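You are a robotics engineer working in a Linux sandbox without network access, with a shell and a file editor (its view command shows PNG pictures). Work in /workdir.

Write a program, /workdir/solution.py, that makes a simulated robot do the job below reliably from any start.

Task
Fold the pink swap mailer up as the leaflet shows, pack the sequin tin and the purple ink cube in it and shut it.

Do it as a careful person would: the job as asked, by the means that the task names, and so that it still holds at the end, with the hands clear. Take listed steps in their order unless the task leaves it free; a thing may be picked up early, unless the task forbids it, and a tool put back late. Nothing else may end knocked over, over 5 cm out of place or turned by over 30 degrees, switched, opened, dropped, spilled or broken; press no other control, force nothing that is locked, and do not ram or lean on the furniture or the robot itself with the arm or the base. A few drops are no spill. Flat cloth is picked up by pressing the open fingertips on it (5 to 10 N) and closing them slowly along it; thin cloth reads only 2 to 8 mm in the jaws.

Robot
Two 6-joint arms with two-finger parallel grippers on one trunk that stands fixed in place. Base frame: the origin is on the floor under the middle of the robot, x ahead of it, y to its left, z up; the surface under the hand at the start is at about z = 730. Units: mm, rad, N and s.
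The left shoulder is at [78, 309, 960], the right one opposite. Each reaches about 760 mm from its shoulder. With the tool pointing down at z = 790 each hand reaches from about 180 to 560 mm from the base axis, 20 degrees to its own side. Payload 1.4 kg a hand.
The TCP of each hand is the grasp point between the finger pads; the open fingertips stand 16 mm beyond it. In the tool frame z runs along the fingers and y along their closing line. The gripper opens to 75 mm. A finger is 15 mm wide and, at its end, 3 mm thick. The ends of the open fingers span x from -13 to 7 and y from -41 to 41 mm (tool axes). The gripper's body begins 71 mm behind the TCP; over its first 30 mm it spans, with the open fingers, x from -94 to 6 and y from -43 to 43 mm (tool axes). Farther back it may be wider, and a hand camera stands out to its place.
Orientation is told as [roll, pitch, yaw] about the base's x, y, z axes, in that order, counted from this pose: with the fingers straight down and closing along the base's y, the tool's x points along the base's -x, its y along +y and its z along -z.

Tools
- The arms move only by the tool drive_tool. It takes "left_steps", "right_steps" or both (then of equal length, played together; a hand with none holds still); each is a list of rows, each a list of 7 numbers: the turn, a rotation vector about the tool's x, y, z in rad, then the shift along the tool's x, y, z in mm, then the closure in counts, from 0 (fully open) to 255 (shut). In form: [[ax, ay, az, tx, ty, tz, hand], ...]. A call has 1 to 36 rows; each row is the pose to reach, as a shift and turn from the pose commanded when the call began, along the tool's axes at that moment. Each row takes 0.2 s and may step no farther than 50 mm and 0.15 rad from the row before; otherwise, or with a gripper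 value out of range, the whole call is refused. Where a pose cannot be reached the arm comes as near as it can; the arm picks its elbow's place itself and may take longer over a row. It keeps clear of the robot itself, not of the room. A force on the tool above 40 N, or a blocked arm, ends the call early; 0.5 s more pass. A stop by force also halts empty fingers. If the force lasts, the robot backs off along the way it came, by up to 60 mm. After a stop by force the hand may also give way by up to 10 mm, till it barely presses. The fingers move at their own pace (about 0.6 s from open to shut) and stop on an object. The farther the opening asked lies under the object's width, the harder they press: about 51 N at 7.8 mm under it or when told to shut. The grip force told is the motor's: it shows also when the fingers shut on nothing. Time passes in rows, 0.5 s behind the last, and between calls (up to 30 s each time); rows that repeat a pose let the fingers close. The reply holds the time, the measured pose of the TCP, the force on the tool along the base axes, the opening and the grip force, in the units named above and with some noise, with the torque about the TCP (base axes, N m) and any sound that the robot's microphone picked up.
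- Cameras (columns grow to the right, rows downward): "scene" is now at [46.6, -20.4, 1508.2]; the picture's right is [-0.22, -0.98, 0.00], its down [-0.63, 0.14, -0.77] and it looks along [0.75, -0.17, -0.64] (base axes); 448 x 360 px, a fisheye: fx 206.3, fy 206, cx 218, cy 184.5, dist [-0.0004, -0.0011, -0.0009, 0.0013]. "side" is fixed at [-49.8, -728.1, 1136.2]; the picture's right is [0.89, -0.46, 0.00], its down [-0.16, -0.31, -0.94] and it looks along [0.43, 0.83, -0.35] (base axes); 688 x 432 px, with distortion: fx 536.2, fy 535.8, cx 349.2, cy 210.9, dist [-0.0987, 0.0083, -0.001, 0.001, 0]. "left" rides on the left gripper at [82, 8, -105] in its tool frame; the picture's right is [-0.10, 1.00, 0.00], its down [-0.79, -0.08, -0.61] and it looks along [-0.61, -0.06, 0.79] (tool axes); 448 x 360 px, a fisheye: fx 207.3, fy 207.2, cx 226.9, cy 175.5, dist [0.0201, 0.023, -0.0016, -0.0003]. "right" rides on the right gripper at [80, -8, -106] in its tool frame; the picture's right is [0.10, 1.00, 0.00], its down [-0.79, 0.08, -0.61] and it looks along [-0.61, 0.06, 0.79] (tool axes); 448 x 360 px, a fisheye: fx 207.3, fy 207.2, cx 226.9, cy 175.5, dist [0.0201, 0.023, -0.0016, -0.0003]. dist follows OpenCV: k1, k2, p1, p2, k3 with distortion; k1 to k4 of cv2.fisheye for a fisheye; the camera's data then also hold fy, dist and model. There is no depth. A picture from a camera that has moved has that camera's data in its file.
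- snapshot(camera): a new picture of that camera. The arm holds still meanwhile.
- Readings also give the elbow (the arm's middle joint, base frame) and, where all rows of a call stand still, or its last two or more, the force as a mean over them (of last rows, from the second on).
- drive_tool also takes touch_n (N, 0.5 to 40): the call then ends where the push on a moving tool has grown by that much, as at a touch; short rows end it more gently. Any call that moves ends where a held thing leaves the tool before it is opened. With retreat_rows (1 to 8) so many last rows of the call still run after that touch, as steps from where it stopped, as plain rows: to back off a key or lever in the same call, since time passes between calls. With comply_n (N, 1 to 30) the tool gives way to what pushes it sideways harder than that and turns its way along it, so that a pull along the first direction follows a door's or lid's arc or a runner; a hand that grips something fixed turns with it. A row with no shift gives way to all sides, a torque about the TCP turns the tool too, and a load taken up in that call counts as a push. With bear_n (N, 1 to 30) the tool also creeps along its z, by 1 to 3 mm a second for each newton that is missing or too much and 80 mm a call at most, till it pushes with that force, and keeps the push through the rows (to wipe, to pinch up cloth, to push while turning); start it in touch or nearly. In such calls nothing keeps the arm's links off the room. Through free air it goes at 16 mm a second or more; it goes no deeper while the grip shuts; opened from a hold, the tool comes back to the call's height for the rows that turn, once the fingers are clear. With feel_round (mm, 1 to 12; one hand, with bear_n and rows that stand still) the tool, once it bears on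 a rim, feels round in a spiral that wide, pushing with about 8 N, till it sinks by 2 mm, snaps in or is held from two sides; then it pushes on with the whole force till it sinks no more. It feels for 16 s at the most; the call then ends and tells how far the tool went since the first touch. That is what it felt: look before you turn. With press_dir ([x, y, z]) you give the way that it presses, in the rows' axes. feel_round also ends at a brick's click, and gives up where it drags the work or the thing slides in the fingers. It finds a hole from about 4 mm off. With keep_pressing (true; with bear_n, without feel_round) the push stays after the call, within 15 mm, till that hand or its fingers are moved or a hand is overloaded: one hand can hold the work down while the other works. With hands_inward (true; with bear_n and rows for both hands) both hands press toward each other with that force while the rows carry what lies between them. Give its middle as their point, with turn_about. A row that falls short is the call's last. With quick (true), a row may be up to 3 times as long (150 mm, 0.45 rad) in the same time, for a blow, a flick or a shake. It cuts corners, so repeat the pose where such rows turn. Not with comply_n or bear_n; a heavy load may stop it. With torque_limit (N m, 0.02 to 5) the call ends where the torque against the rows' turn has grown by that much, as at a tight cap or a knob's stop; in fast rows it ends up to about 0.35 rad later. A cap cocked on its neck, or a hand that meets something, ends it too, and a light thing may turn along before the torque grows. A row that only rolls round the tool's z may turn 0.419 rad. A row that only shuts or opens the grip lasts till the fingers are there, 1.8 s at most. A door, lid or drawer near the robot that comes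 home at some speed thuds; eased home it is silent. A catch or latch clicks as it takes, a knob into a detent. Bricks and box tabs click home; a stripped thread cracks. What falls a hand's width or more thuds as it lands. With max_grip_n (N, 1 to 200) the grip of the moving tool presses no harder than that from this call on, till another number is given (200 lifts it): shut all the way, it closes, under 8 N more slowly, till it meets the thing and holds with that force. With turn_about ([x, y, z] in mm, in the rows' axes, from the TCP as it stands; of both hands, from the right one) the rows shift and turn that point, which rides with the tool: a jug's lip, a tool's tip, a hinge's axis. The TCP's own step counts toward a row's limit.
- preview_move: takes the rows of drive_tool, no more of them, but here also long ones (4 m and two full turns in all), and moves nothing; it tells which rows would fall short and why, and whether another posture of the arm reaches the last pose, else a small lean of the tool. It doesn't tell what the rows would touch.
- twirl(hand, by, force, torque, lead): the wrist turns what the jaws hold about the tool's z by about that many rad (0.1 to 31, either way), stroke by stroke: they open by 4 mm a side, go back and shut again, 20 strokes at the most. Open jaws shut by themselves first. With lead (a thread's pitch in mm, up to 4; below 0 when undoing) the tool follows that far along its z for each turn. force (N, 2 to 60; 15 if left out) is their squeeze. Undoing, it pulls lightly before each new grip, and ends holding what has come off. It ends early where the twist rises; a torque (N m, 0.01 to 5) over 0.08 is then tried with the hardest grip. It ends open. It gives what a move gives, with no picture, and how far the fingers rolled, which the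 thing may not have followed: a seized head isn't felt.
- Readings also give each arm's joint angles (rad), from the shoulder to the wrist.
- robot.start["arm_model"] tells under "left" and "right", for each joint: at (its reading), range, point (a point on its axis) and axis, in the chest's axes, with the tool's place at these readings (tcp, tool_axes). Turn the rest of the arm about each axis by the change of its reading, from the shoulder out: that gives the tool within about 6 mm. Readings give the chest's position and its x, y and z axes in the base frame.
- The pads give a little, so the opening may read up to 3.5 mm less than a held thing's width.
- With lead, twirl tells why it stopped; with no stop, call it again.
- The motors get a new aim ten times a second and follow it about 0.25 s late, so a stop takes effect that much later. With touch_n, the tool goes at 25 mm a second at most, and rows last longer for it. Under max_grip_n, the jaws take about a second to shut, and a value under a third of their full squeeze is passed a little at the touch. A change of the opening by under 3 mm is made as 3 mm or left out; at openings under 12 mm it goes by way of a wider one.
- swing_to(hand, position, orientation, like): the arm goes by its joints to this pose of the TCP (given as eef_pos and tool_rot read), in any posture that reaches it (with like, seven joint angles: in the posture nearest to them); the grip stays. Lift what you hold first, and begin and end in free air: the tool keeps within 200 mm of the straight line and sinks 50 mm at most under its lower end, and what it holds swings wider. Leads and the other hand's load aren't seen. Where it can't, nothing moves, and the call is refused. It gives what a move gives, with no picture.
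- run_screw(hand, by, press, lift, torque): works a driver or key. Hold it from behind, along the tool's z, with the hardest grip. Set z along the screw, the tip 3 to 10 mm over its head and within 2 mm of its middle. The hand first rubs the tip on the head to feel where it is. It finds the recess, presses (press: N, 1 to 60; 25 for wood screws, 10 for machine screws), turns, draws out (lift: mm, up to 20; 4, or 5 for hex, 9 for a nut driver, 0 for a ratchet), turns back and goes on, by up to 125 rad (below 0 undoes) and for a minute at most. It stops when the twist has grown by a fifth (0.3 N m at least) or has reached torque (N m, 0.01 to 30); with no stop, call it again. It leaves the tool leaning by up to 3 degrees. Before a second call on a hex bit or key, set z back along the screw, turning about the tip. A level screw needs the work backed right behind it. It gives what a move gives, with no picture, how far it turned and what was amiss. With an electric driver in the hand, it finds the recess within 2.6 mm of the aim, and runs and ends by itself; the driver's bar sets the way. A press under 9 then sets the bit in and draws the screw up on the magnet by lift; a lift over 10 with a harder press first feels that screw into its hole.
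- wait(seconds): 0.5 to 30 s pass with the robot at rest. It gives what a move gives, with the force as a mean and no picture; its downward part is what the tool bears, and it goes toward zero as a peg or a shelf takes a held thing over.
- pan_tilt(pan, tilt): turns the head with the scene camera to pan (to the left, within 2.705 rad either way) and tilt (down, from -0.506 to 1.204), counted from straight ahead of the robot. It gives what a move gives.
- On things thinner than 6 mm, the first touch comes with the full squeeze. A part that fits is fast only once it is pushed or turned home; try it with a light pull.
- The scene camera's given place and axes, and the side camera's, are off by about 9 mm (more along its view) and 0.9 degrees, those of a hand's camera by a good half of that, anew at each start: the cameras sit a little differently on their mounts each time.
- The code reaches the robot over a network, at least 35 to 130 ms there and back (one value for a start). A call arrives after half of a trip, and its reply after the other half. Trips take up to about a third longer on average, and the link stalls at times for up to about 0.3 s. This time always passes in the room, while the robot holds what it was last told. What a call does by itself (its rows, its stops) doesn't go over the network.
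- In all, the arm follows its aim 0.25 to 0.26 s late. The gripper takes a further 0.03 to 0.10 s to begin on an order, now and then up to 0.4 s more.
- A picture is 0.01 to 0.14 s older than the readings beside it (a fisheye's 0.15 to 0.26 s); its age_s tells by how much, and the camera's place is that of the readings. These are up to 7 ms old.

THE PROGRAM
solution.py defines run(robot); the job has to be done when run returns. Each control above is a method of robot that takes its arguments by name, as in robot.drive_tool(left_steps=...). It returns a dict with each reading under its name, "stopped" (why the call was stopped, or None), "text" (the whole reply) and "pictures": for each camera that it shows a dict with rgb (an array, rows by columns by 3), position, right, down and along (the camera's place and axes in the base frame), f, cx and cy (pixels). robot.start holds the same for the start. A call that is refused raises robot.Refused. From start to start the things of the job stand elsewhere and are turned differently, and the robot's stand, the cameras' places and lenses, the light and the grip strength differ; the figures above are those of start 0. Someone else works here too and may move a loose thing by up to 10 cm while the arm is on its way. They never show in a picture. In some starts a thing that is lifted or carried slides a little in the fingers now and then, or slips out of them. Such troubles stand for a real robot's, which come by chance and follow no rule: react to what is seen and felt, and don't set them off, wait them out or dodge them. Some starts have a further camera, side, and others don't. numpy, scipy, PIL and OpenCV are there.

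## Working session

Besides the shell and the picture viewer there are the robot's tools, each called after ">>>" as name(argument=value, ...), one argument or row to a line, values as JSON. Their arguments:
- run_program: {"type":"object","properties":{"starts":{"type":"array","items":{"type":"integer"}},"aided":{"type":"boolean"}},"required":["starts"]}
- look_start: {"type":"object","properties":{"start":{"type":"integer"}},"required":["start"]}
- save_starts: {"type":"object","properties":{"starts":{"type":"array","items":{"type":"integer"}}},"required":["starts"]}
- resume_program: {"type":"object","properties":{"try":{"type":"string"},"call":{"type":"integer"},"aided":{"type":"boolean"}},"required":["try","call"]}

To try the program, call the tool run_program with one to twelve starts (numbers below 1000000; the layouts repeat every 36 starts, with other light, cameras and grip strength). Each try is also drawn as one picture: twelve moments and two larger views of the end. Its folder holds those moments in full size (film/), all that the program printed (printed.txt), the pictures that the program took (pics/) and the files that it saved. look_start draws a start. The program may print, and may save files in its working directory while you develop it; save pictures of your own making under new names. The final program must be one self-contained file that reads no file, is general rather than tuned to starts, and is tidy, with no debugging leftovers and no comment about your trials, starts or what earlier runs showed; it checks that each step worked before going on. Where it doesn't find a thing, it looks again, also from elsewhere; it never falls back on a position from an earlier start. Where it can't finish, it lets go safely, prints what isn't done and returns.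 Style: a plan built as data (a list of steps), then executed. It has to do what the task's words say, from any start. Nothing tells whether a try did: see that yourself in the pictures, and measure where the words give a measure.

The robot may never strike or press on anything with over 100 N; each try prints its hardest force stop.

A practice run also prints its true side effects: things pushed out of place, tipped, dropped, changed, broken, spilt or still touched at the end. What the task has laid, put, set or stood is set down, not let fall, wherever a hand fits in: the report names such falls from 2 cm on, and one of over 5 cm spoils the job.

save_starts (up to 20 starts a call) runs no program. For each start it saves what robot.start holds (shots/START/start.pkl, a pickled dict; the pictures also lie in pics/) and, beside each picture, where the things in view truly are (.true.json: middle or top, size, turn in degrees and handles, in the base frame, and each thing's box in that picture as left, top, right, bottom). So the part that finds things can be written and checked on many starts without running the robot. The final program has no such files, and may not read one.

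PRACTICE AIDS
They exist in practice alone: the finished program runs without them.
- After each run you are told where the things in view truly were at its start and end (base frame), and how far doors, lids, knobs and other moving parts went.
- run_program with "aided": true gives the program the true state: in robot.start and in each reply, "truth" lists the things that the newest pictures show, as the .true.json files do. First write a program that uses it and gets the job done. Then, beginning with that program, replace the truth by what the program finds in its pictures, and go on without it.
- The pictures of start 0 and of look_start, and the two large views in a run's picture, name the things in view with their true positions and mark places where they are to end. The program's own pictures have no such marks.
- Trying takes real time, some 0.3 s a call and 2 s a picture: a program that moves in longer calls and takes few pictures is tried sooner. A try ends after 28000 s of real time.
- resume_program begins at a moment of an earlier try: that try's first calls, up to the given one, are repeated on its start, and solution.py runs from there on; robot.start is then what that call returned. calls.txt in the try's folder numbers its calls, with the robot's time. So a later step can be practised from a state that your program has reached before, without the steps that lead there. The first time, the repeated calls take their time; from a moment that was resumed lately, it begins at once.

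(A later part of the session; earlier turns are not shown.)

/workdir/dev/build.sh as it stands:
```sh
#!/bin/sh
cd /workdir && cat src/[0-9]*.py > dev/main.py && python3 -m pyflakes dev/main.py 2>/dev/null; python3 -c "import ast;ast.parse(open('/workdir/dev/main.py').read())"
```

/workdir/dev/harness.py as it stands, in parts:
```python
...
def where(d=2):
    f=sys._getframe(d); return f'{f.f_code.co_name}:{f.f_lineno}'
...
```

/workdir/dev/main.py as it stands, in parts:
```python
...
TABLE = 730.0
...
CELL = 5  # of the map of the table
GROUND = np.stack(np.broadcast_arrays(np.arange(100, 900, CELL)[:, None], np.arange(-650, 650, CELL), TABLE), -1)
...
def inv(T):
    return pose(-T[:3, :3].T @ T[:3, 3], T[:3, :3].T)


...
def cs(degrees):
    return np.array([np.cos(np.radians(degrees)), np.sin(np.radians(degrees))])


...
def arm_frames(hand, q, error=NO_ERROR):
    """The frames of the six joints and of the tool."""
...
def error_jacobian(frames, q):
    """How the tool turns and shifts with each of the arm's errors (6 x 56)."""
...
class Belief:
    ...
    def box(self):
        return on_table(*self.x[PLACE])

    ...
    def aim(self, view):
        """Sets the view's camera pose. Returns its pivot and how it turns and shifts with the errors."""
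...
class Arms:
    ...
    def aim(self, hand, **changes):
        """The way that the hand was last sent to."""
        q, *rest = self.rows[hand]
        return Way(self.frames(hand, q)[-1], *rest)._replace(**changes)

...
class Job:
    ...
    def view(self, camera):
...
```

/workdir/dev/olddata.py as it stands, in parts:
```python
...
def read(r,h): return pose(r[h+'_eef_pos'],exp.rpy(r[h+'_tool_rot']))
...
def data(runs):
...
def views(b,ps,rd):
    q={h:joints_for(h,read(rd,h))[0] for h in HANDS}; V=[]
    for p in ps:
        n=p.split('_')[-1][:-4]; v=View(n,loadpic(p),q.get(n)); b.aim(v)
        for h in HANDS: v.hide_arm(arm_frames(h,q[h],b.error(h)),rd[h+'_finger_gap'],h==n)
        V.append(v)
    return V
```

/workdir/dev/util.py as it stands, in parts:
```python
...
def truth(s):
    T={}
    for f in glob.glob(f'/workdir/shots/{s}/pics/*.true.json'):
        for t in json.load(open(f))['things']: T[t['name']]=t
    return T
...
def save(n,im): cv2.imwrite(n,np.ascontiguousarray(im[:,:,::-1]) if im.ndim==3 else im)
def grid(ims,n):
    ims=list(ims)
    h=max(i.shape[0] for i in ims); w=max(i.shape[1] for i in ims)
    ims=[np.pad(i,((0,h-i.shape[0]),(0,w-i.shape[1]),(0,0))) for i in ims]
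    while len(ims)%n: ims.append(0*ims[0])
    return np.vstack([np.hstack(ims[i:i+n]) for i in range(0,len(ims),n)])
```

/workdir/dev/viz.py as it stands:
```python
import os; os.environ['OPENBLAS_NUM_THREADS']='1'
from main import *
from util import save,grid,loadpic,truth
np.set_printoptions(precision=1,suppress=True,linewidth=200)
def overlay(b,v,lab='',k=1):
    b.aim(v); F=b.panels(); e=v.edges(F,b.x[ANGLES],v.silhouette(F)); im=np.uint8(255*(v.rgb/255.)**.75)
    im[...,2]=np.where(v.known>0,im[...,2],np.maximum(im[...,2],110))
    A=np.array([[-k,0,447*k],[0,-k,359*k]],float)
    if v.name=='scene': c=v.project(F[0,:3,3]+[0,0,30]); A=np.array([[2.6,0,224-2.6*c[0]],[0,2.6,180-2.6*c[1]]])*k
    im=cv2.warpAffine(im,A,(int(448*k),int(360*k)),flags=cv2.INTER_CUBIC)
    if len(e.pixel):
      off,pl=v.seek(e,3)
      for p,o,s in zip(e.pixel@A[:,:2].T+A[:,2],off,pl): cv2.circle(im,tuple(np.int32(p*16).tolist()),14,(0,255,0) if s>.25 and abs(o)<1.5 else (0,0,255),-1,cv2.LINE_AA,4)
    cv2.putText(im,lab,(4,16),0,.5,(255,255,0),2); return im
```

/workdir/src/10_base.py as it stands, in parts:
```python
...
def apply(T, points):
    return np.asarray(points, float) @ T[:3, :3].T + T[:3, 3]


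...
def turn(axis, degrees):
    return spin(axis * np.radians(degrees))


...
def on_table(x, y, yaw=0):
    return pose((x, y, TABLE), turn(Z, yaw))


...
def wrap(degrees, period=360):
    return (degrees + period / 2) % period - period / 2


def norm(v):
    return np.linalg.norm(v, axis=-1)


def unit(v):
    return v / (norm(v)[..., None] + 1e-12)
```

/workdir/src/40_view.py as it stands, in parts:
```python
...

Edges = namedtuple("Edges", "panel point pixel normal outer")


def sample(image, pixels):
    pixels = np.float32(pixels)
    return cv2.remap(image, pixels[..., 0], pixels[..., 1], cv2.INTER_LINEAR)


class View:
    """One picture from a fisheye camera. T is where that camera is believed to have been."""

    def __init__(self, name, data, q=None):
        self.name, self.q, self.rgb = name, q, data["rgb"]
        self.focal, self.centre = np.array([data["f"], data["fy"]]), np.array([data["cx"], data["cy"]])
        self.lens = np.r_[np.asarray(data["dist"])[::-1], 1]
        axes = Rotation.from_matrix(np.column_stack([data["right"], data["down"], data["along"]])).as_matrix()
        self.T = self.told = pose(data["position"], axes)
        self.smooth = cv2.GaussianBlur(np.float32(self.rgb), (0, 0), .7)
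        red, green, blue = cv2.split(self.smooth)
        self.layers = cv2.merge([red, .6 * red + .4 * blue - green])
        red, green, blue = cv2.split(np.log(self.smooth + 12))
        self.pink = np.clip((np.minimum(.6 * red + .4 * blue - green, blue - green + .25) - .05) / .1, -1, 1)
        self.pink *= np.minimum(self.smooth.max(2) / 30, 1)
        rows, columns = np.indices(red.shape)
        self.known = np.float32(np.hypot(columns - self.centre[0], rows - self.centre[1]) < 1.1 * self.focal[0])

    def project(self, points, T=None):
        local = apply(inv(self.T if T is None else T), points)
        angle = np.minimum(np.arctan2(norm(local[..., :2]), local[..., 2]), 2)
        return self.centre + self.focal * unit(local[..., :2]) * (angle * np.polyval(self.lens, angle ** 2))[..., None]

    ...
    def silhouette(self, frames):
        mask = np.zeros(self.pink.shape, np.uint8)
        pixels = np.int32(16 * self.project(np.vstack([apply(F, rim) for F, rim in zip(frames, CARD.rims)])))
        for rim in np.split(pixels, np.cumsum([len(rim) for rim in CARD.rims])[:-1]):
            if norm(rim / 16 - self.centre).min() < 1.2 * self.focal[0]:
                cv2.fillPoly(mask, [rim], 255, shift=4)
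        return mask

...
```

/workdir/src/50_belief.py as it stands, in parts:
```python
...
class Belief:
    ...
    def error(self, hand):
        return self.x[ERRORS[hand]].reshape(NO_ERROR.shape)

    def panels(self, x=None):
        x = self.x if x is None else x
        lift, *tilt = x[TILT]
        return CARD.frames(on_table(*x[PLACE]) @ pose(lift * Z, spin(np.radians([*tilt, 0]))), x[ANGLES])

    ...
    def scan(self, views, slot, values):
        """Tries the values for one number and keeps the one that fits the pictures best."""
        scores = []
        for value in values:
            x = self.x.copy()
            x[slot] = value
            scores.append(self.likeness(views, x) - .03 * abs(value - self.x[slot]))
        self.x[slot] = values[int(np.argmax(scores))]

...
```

View /tmp/a.jpg

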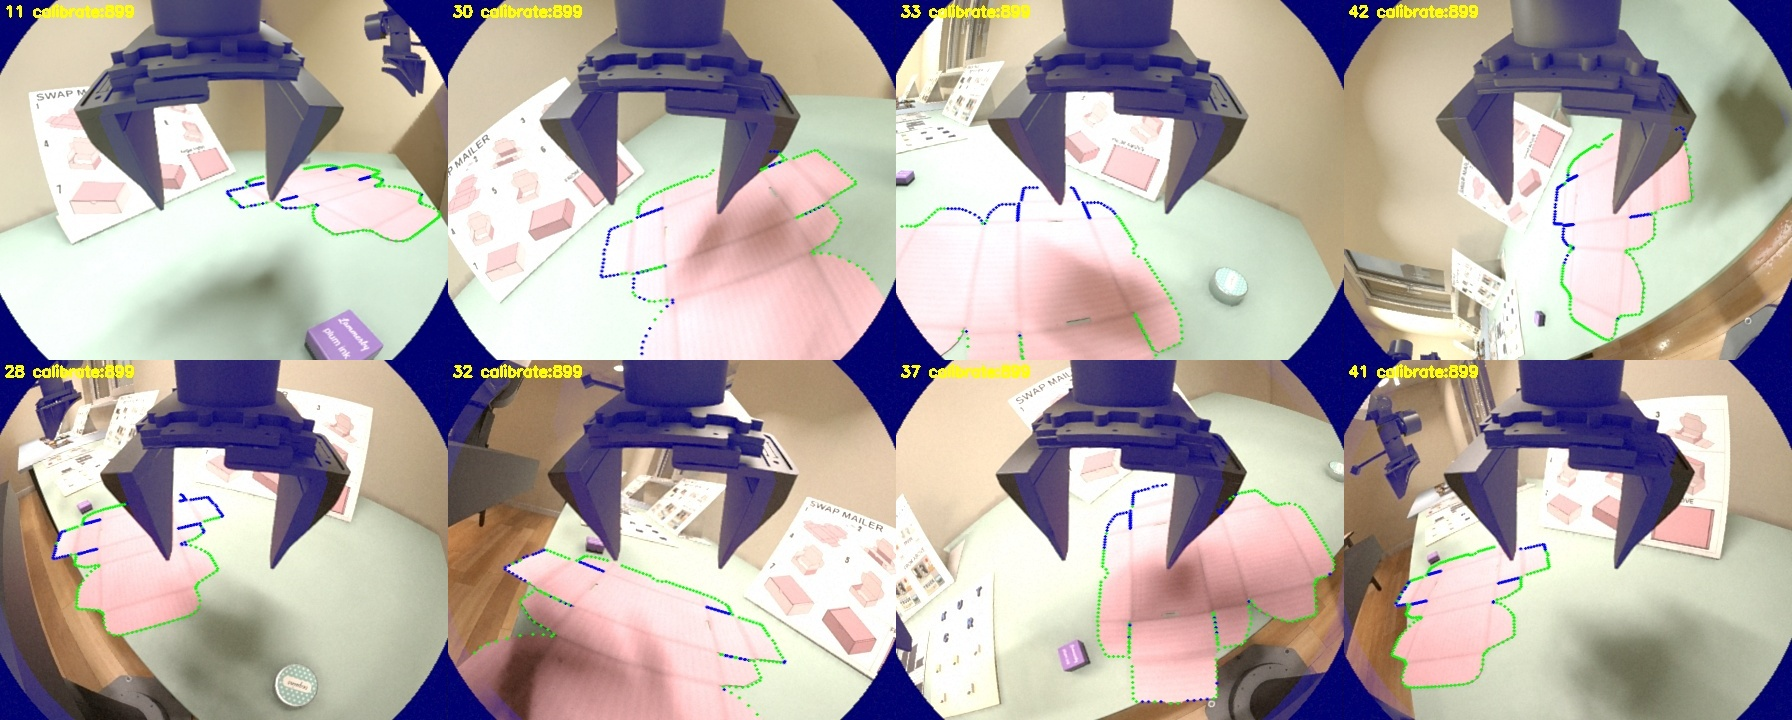

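```bash
cd /workdir && python3 - <<'E'
import re
p='src/40_view.py'; s=open(p).read()
old=s[s.index("        red, green, blue = cv2.split(np.log(self.smooth + 12))"):s.index("    def project(")]
new='''        self.logs = np.log(self.smooth + 12)
        self.pink = np.clip((np.minimum(self.logs @ ROSY, self.logs @ PURPLE + .25) - .05) / .1, -1, 1)
        self.pink *= np.minimum(self.smooth.max(2) / 30, 1)
        rows, columns = np.indices(red.shape)
        in_lens = np.hypot(columns - self.centre[0], rows - self.centre[1]) < 1.1 * self.focal[0]
        glare = cv2.morphologyEx(np.uint8((red > 248) & (green > 232)), cv2.MORPH_OPEN, np.ones((5, 5)))
        self.known = np.float32(in_lens & (glare == 0))

'''
s=s.replace(old,new)
s=s.replace('''Edges = namedtuple("Edges", "panel point pixel normal outer")
''','''Edges = namedtuple("Edges", "panel point pixel normal outer")
# Tints, as weights for the logarithms of red, green and blue.
ROSY, PURPLE, TEAL = np.float32([(.6, -1, .4), (0, -1, 1), (-1, .3, .7)])
''')
s=s.replace('''class View:''','''def distance_to(cells):
    return CELL * cv2.distanceTransform(np.uint8(~cells), cv2.DIST_L2, 5).clip(0, 1e3)


class View:''')
open(p,'w').write(s)
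open('src/45_things.py','w').write('''class Thing:
    """Something to pack: an upright prism of a known tint."""

    def __init__(self, name, width, height, corners, tint, contrast):
        self.name, self.width, self.height, self.tint, self.contrast = name, width, height, tint, contrast
        self.period = 360 / corners  # it looks the same after such a turn
        faces, across = np.array(list(itertools.product(range(corners), np.linspace(-.8, .8, 36 // corners)))).T
        self.normals = np.pad(cs(faces * self.period).T, ((0, 0), (0, 1)))
        self.rim = width / 2 * (self.normals + np.tan(np.pi / corners) * across[:, None] * np.cross(Z, self.normals))

    def signs(self, view):
        """For each cell of the map: how plainly a patch of the thing's size and tint stands out there."""
        pixels = view.project(cv2.resize(GROUND + .8 * self.height * Z, None, fx=2, fy=2))
        known, size = sample(view.known, pixels), (int(self.width / 5.5) * 2 - 1,) * 2
        share = cv2.blur(known, size)
        tint = cv2.blur(sample(view.logs @ self.tint, pixels) * known, size) / (share + 1e-6)
        steps = np.int32(np.round(cs(np.arange(0, 360, 30)).T * (self.width + 8) * 2 / CELL))
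        around = np.array([np.roll(np.where(share > .4, tint, -9), step, (0, 1)) for step in steps])
        usable = (share > .6) & ((around > -9).mean(0) > .6)
        return (usable * (tint - around.max(0)))[::2, ::2] / self.contrast

    def fit(self, view, near):
        """The place (x, y, yaw) by that point where the thing's rims show best, and how well they do (0 to 1)."""
        def scores(places):
            R = Rotation.from_euler("z", places[:, 2:], degrees=True).as_matrix().transpose(0, 2, 1)
            foot, normals = self.rim @ R + (places * (1, 1, 0) + TABLE * Z)[:, None], self.normals @ R
            facing = ((view.T[:3, 3] - foot) * normals).sum(2) > 0
            plain = []
            for height in (self.height, 0):
                pixel = view.project(foot + height * Z)
                across = 1.2 * unit(view.project(foot + height * Z + normals) - pixel)
                change = sample(view.logs, pixel + across) - sample(view.logs, pixel - across)
                plain.append(np.tanh(norm(change) + 2 * abs(change @ self.tint)) * sample(view.known, pixel))
            return (plain[0] + facing * plain[1] * (self.period > 10)).mean(1) / (1 + .4 * (self.period > 10))

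        place = np.array([*near[:2], 0])
        for step, turns in ((1.5, np.arange(0, self.period - 9, 9)), (.3, np.arange(-6, 7, 1.5) * (self.period > 10))):
            steps = step * np.arange(-7, 8)
            places = place + list(itertools.product(steps, steps, np.unique(turns)))
            score = scores(places)
            place = places[score.argmax()]
        return place, score.max()


TIN = Thing("sequin tin", 48, 18, 36, TEAL, .06)
CUBE = Thing("ink cube", 33, 19, 4, PURPLE, .25)


''')
E
sh dev/build.sh; cat > /tmp/a.py <<'E'
import sys,time; sys.path.insert(0,'/workdir/dev')
from viz import *
import pickle,glob
ims=[]
def redo(v):
    w=View(v.name,v.data,v.q); w.known*=v.known; return w
for f in sorted(glob.glob('/workdir/runs/0[56]*/views.pkl')):
    b,V,T=pickle.load(open(f,'rb')); V=[redo(v) for v in V]; m=T['pink swap mailer']; G=b.box@inv(on_table(*m['centre'][:2],m['yaw']))
    for n,h,th in (('purple ink cube','left',CUBE),('sequin tin','right',TIN)):
        p=apply(G,T[n]['centre']); vs=[V[2]]+[v for v in V if v.name==h]; o=f[18:25]+' '+h[0]
        for v in vs:
            b.aim(v); t=time.time(); S=th.signs(v); d=norm(GROUND[...,:2]-p[:2]); i=np.unravel_index((S-9*(d>25)).argmax(),S.shape); reg=(d>40)&(abs(GROUND[...,1])<450)&(abs(GROUND[...,0]-450)<220)
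            pl,sc=th.fit(v,GROUND[i]); j=np.unravel_index((S*reg).argmax(),S.shape)
            o+=f' | {S[i]:.1f}/{S[j]:.1f} {(pl[:2]-p[:2]).round().astype(int)}'+(f' {wrap(pl[2]-T[n]["yaw"],90):.0f}' if th is CUBE else '')+f' {sc:.2f}/{th.fit(v,GROUND[j])[1]:.2f}'
        print(o)
    for v in V[:3]:
        b.aim(v); px=v.project(GROUND); k=sample(v.known,px); L=cv2.blur(sample(v.logs,px),(3,3))
        card=sample(v.silhouette(b.panels()),px)>0; ring=(abs(distance_to(card)-40)<25)&(k>.9)&(L@ROSY<.02); L=L-np.median(L[ring]-L[ring].mean(1,keepdims=True),0)
        im=np.dstack([128+L@ROSY*1500,128+0*k,128+L@TEAL*600]).clip(0,255)*(k>.9)[...,None]; ims.append(np.uint8(im)[::-1,::-1])
save('/tmp/a.jpg',grid(ims,6)); print(time.time()-t)
E
python3 /tmp/a.py
```

```text
start27 l | 1.6/0.2 [-2 -2] 0 0.82/0.68 | 1.4/0.2 [-6  3] -2 0.55/0.51 | 1.9/0.0 [-2 -1] 0 0.68/0.07 | 1.1/0.0 [-4 -1] 2 0.60/0.03
start27 r | 0.6/0.3 [4 3] 0.41/0.33 | 0.9/0.7 [-2 -1] 0.43/0.29 | 0.5/0.0 [2 2] 0.44/0.07 | -0.1/0.0 [-11   2] 0.32/0.08
start12 l | 1.6/0.2 [ 1 -1] -0 0.79/0.49 | 2.0/0.0 [-1  1] -0 0.83/0.09 | 1.7/0.2 [0 0] 1 0.68/0.56 | 1.0/0.1 [-2  1] 4 0.55/0.41
start12 r | 0.8/0.1 [1 4] 0.45/0.06 | 0.3/0.1 [ 0 -2] 0.65/0.18 | -0.9/2.1 [ 1 17] 0.19/0.39
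start20 l | 1.6/0.2 [-3 -3] 1 0.80/0.40 | 1.9/0.2 [-5 -3] 1 0.69/0.48 | 2.0/0.0 [-3 -5] -2 0.68/0.31 | 1.7/0.0 [-5 -5] 1 0.57/0.14
start20 r | 0.9/0.2 [1 3] 0.39/0.49 | 0.6/0.7 [-1  0] 0.34/0.17 | 0.2/0.1 [-14  10] 0.23/0.10 | -0.2/0.3 [-1  4] 0.35/0.31
start24 l | 1.6/0.2 [2 0] -4 0.79/0.51 | 1.7/0.2 [-1  2] -1 0.82/0.45 | 1.5/0.1 [ 1 -2] 0 0.64/0.43 | 0.8/0.2 [ 1 -1] 4 0.59/0.21
start24 r | 0.8/0.2 [-3  2] 0.44/0.42 | 0.7/0.3 [-5  3] 0.34/0.49 | -0.5/0.0 [-6  9] 0.20/0.15
start3/ l | 1.5/0.2 [ 2 -2] 2 0.79/0.39 | 1.4/0.0 [0 1] 0 0.75/0.05 | 1.8/0.0 [-1 -1] 6 0.75/0.05
start3/ r | 0.8/1.4 [-1  4] 0.36/0.37 | 1.0/0.1 [-2  2] 0.51/0.02 | 0.2/0.3 [-2  5] 0.46/0.06
start34 l | 1.6/0.2 [ 0 -4] 2 0.77/0.50 | 1.9/0.2 [-1 -5] -1 0.81/0.43 | 2.3/0.2 [ 0 -6] -1 0.77/0.09 | 1.9/0.1 [ 2 -6] -1 0.71/0.41
start34 r | 0.4/0.1 [-2  3] 0.36/0.28 | 0.7/1.4 [-6  0] 0.36/0.34 | 0.3/0.1 [-4  7] 0.25/0.16 | -0.2/0.1 [-11  13] 0.18/0.12
0.07018756866455078
```

View /tmp/a.jpg

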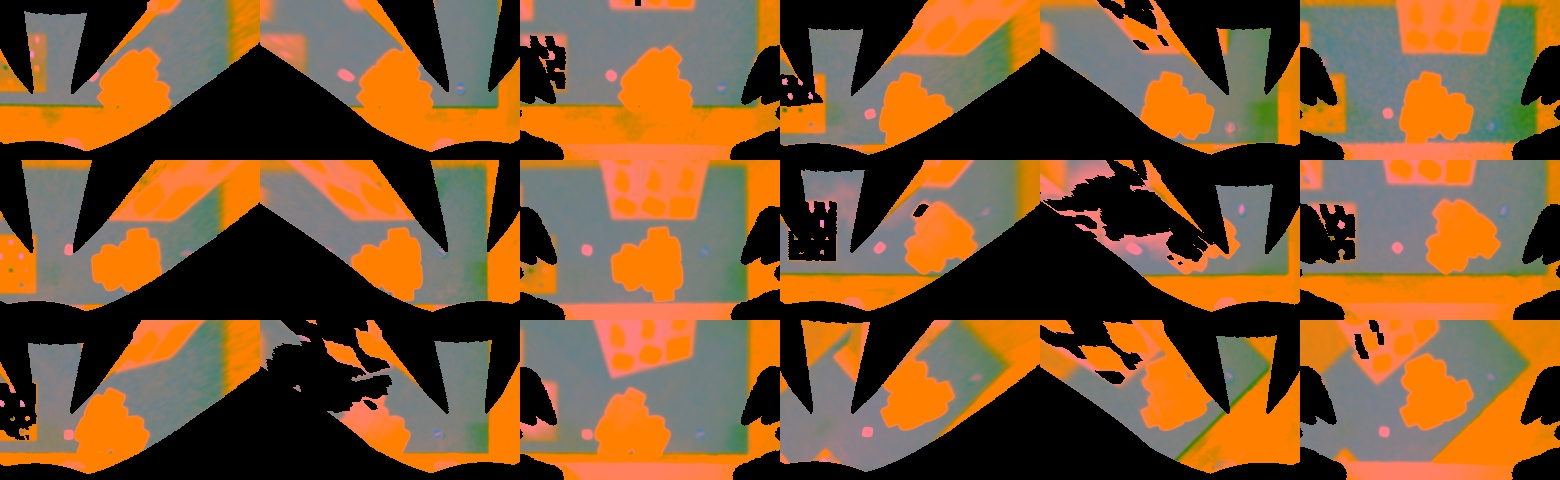

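```bash
cd /workdir && cat > dev/vdata.py <<'E'
from viz import *
import pickle,glob
def redo(v):
    w=View(v.name,v.data,v.q); w.known*=v.known; return w
def load():
    for f in sorted(glob.glob('/workdir/runs/0[56]*/views.pkl')):
        b,V,T=pickle.load(open(f,'rb')); V=[redo(v) for v in V]; m=T['pink swap mailer']; G=b.box@inv(on_table(*m['centre'][:2],m['yaw']))
        for v in V: b.aim(v)
        yield f[18:25],b,V,T,G
E
cat > /tmp/a.py <<'E'
import sys,time; sys.path.insert(0,'/workdir/dev')
from vdata import *
ims=[]
for f,b,V,T,G in load():
    p=apply(G,T['sequin tin']['centre'])
    for v in [V[2]]+[v for v in V if v.name=='right']:
        g=np.stack(np.broadcast_arrays(p[0]-np.arange(-45,45,.65)[:,None],p[1]-np.arange(-45,45,.65),TABLE+18),-1); L=sample(v.logs,v.project(g)); L=L-np.median(L,(0,1))
        ims.append(np.hstack([np.uint8(np.clip(128+k*L@w,0,255)) for w,k in (((-1,1,0),600),(TEAL,600),((.3,.4,.3),200))])[...,None].repeat(3,2))
save('/tmp/a.jpg',grid(ims,4))
E
python3 /tmp/a.py
```

```text
(no output)
```

View /tmp/a.jpg

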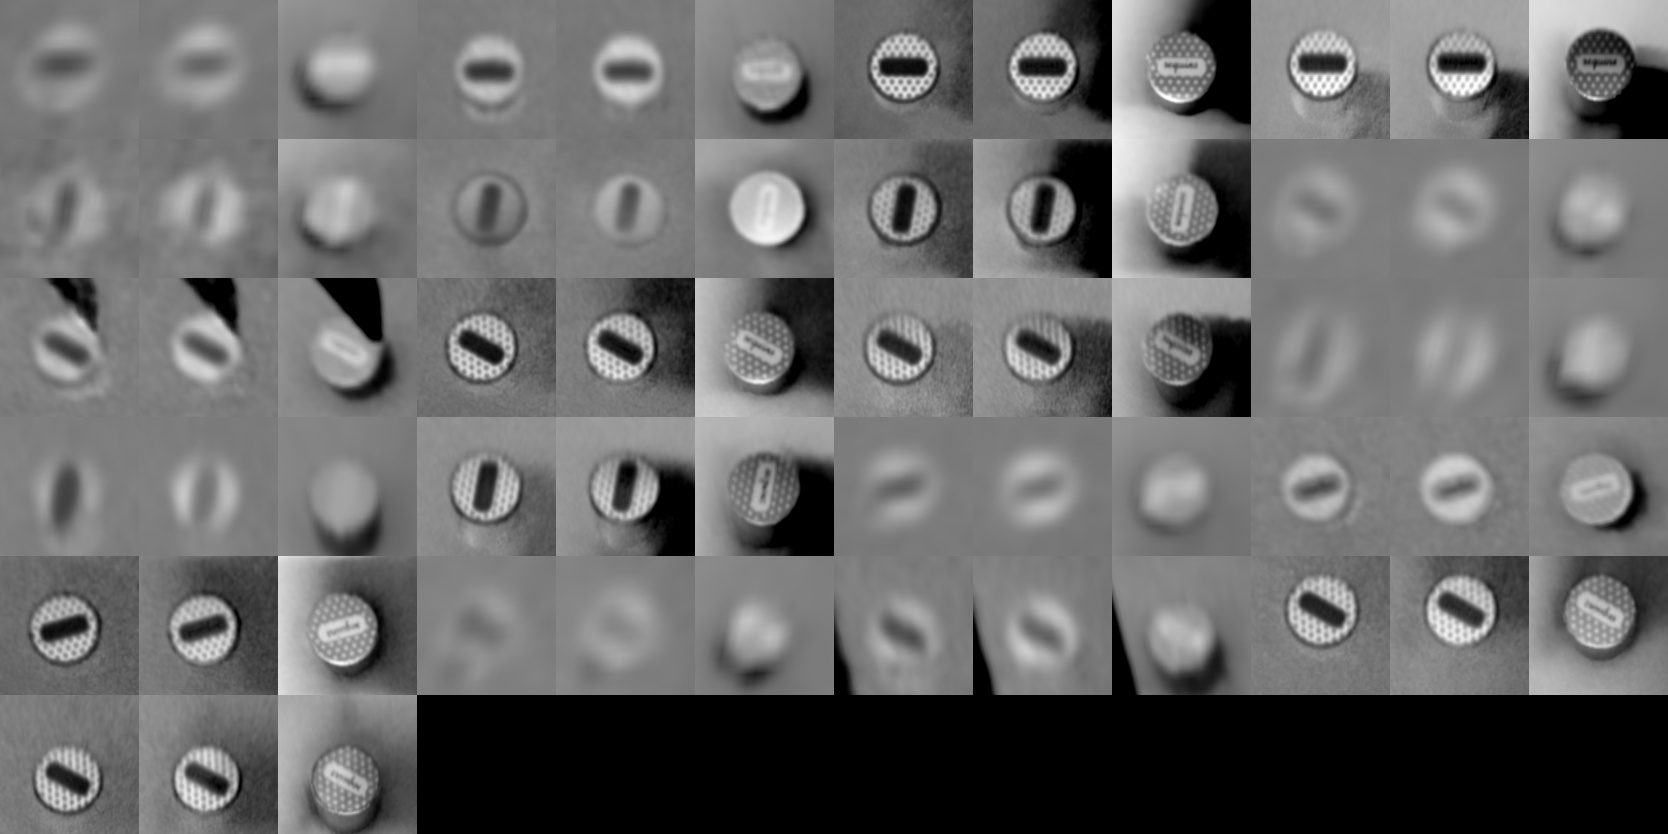

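```bash
cd /workdir && cat > src/45_things.py <<'E'
class Thing:
    """Something to pack. It is told by the pattern that its top makes in one tint."""
    FINE = 4  # pixels of the pattern to a cell of the map

    def __init__(self, name, width, height, tint, contrast, pattern, square):
        self.name, self.width, self.height, self.square = name, width, height, square
        self.tint, self.contrast, self.patterns = tint, contrast, {}
        steps = np.arange(-21, 22) * CELL / self.FINE
        for yaw in np.arange(15) * (6 if square else 12):
            x, y = np.tensordot(turn(Z, -yaw)[:2, :2], np.meshgrid(steps, steps, indexing="ij"), 1)
            shape = cv2.GaussianBlur(np.float32(pattern(abs(x), abs(y))), (0, 0), 1.5)
            self.patterns[yaw] = (shape - shape.mean()) / shape.std() / shape.size

    def sightings(self, view, cells):
        """The likeliest places among those cells of the map: likeness (up to 1) and (x, y, yaw)."""
        ground = cv2.resize(GROUND + self.height * Z, None, fx=self.FINE, fy=self.FINE)
        pixels, size = view.project(ground), self.patterns[0].shape
        known, tint = sample(view.known, pixels), sample(view.logs @ self.tint, pixels)
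        share = cv2.blur(known, size)
        tint = known * tint + (1 - known) * cv2.blur(known * tint, size) / (share + 1e-3)
        tint = cv2.GaussianBlur(tint, (0, 0), 1.3)
        spread = np.sqrt(abs(cv2.blur(tint ** 2, size) - cv2.blur(tint, size) ** 2) + self.contrast ** 2)
        scores = np.array([cv2.filter2D(tint, -1, pattern) for pattern in self.patterns.values()])
        score = scores.max(0) / spread * (share > .6) * np.kron(cells, np.ones((self.FINE, self.FINE)))
        for _ in range(3):
            i, j = np.unravel_index(score.argmax(), score.shape)
            yield score[i, j], np.array([*ground[i, j, :2], list(self.patterns)[scores[:, i, j].argmax()]])
            score *= norm(ground - ground[i, j]) > self.width


TIN = Thing("sequin tin", 48, 18, TEAL, .012, lambda x, y: (np.hypot(x, y) < 22.5) - 1.8 * (x < 16) * (y < 6), False)
CUBE = Thing("ink cube", 33, 15, PURPLE, .12, lambda x, y: np.maximum(x, y) < 17, True)


E
sh dev/build.sh; cat > /tmp/a.py <<'E'
import sys,time; sys.path.insert(0,'/workdir/dev')
from vdata import *
reg=(abs(GROUND[...,1])<520)&(abs(GROUND[...,0]-450)<250)
def one(th,v,p,yaw):
    S=list(th.sightings(v,reg)); g=[s for s in S if norm(s[1][:2]-p[:2])<35]; w=[s for s in S if norm(s[1][:2]-p[:2])>=35]
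    return (f'{g[0][0]:.2f}/{w[0][0]:.2f} {(g[0][1][:2]-p[:2]).round().astype(int)}'+(f' {wrap(g[0][1][2]-yaw,90):.0f}' if th.square else '') if g else f'--/{w[0][0]:.2f}')
for f,b,V,T,G in load():
    for n,h,th in (('purple ink cube','left',CUBE),('sequin tin','right',TIN)):
        t=time.time(); print(f,h[0],' | '.join(one(th,v,apply(G,T[n]['centre']),T[n]['yaw']) for v in [V[2]]+[v for v in V if v.name==h]))
print(time.time()-t)
for n,th in (('purple ink cube',CUBE),('sequin tin',TIN)):
    print(' '.join(f'{s}:'+one(th,View('scene',pickle.load(open(f'/workdir/shots/{s}/start.pkl','rb'))['pictures']['scene']),np.array(truth(s)[n]['centre']),0).split()[0].replace('0.','') for s in range(36)))
E
python3 /tmp/a.py
```

```text
start27 l 0.75/0.38 [-4 -4] 3 | 0.48/0.47 [-10   2] 33 | 0.85/0.32 [-2 -1] 3 | 0.65/0.34 [-5  2] -3
start27 r 0.74/0.37 [3 3] | 0.93/0.50 [ 0 -2] | 0.86/0.33 [2 0] | 0.72/0.36 [ 5 -1]
start12 l 0.76/0.22 [ 0 -2] -5 | 0.84/0.31 [-1  2] 1 | 0.84/0.34 [ 0 -1] 1 | 0.67/0.32 [-4  2] 1
start12 r 0.76/0.35 [0 2] | 0.87/0.36 [ 1 -1] | 0.61/0.40 [0 1]
start20 l 0.75/0.22 [-4 -4] 1 | 0.79/0.25 [-6 -3] -5 | 0.86/0.37 [-3 -6] 1 | 0.76/0.36 [-4 -4] 1
start20 r 0.66/0.33 [2 3] | 0.83/0.45 [0 3] | 0.85/0.44 [1 4] | 0.69/0.39 [1 4]
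start24 l 0.75/0.29 [ 2 -1] 5 | 0.76/0.31 [-2  4] -1 | 0.79/0.32 [ 0 -1] 5 | 0.60/0.27 [-3  4] -1
start24 r 0.59/0.52 [-4  3] | 0.81/0.55 [-5  3] | 0.65/0.45 [1 0]
start3/ l 0.76/0.34 [ 1 -3] 0 | 0.83/0.44 [-1  2] 0 | 0.86/0.35 [-1 -1] 0
start3/ r 0.79/0.37 [-1  3] | 0.85/0.48 [-1  3] | 0.84/0.42 [-2  4]
start34 l 0.76/0.23 [-1 -4] -1 | 0.83/0.20 [-2 -5] -1 | 0.86/0.22 [-1 -7] -1 | 0.75/0.21 [ 2 -7] -1
start34 r 0.57/0.43 [-2  3] | 0.84/0.55 [-5  1] | 0.87/0.40 [11  0] | 0.78/0.37 [-9  2]
1.6660926342010498
0:67/25 1:74/27 2:--/72 3:72/34 4:74/40 5:73/38 6:73/32 7:75/38 8:65/33 9:59/20 10:73/34 11:--/73 12:66/38 13:68/28 14:74/29 15:74/33 16:73/37 17:--/34 18:70/36 19:75/35 20:75/27 21:73/26 22:73/33 23:73/27 24:69/33 25:74/31 26:74/34 27:71/36 28:65/21 29:55/28 30:73/36 31:72/28 32:76/38 33:72/34 34:74/42 35:72/37
0:77/42 1:73/47 2:69/54 3:75/45 4:58/38 5:51/43 6:80/40 7:78/44 8:67/52 9:70/37 10:60/40 11:63/39 12:79/41 13:69/43 14:61/43 15:69/34 16:67/32 17:76/42 18:56/36 19:68/47 20:59/49 21:83/45 22:74/39 23:69/34 24:68/53 25:79/52 26:75/29 27:72/42 28:69/45 29:68/41 30:80/36 31:67/32 32:67/30 33:79/40 34:--/53 35:79/36
```

```bash
cd /workdir && cat > /tmp/a.py <<'E'
import sys,time; sys.path.insert(0,'/workdir/dev')
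from vdata import *
for f,b,V,T,G in load():
    print(f,[ (inv(arm_frames(v.name,v.q)[-1])@v.told)[:3,3].round(1).tolist() for v in V if v.name=='right'],[v.data.get('age_s') for v in V if v.name=='right'])
print([v.q.round(2).tolist() for v in V[-2:]], np.degrees((b.error('right')[:,:3]*AXES).sum(1)))
for v in V[-2:]:
    J=error_jacobian(arm_frames('right',v.q,b.error('right')),v.q); print(np.sqrt(np.diag(J@b.P[ERRORS['right'],ERRORS['right']]@J.T))*[57,57,57,1,1,1])
save('/tmp/a.jpg',grid([overlay(b,v,'',1.5) for v in V[-2:]],2))
E
python3 /tmp/a.py; tail -8 runs/060_start34/calls.txt | cut -c1-200
```

```text
44 74.1 s drive_tool
45 74.2 s snapshot
46 75.7 s drive_tool
47 75.8 s snapshot
48 79.2 s drive_tool
49 79.3 s snapshot
50 81.0 s drive_tool
51 81.1 s snapshotTraceback (most recent call last):
  File "/tmp/a.py", line 4, in <module>
    print(f,[ (inv(arm_frames(v.name,v.q)[-1])@v.told)[:3,3].round(1).tolist() for v in V if v.name=='right'],[v.data.get('age_s') for v in V if v.name=='right'])
                                                                                                               ^^^^^^
AttributeError: 'View' object has no attribute 'data'
```

View /tmp/a.jpg

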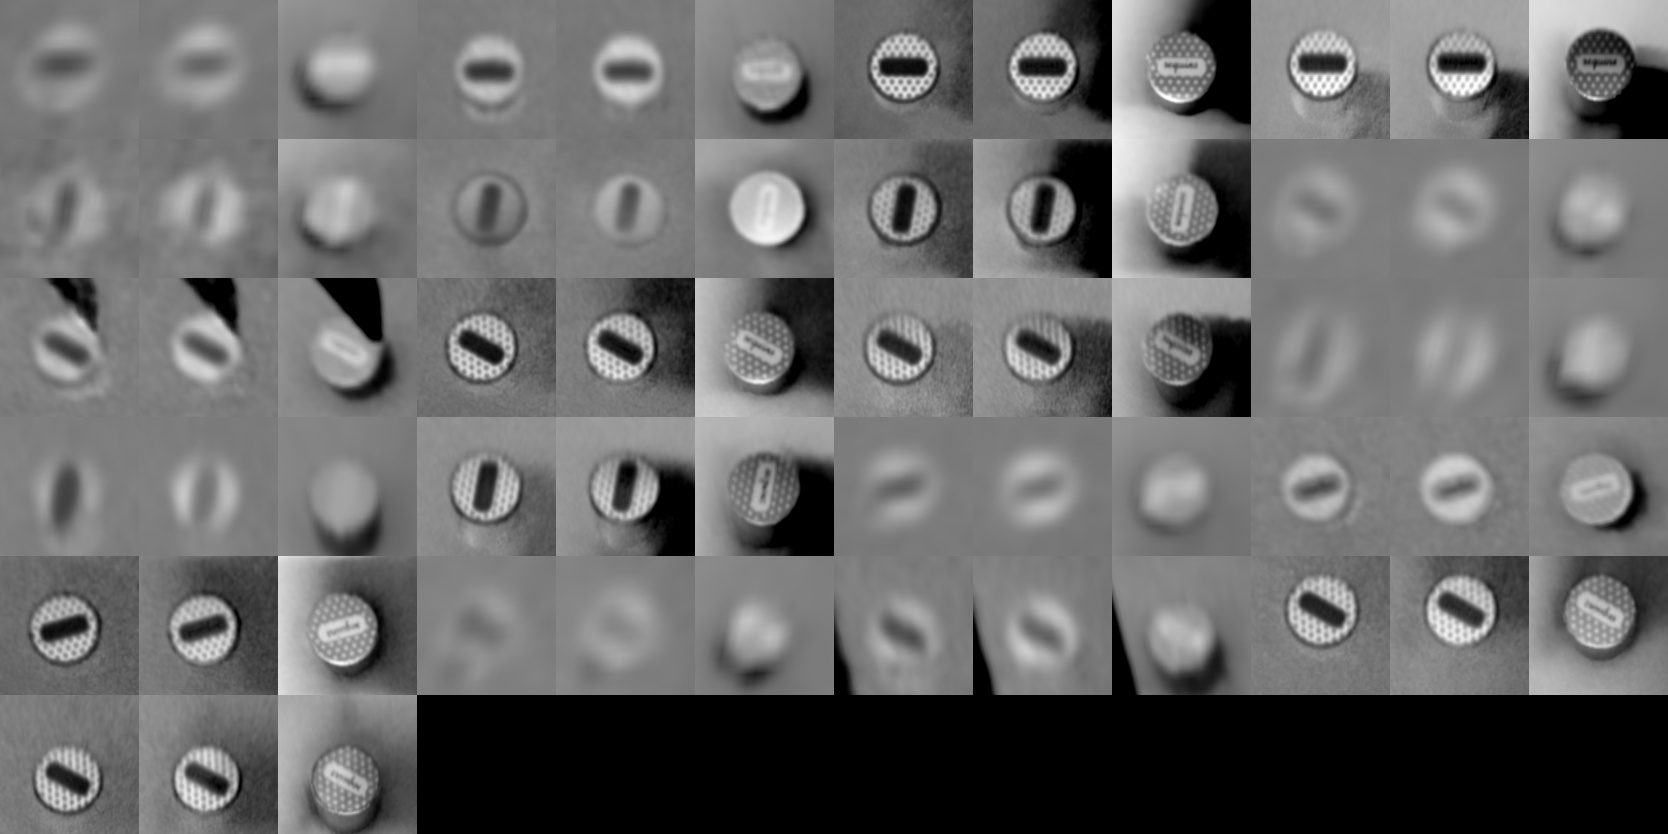

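```bash
cd /workdir && sed -i 's/w.known\*=v.known; return w/w.known*=v.known; w.data=v.data; return w/' dev/vdata.py && python3 /tmp/a.py
```

```text
start27 [[81.9, -7.8, -108.1], [81.5, -7.7, -108.2], [81.7, -7.8, -108.1]] [0.212, 0.235, 0.232]
start12 [[79.4, -7.4, -105.6], [80.5, -6.9, -105.5]] [0.208, 0.205]
start20 [[81.9, -7.9, -108.3], [81.7, -8.2, -108.4], [82.0, -8.3, -108.5]] [0.214, 0.2, 0.225]
start24 [[81.9, -7.8, -108.5], [81.8, -7.8, -108.5]] [0.226, 0.249]
start3/ [[82.0, -7.7, -108.1], [81.7, -8.1, -108.4]] [0.217, 0.227]
start34 [[82.3, -7.5, -108.8], [81.8, -7.9, -108.5], [83.9, -7.4, -108.3]] [0.246, 0.236, 0.232]
[[0.0, 1.27, 0.48, 1.06, 0.02, -0.04], [0.0, 0.83, 1.45, 0.2, 0.02, -0.04]] [-0.8 -0.1  0.6  2.7 -1.3  2.2  0. ]
[0.2 0.3 0.6 5.8 7.  1.9]
[0.2 0.2 0.6 5.8 6.9 1.2]
```

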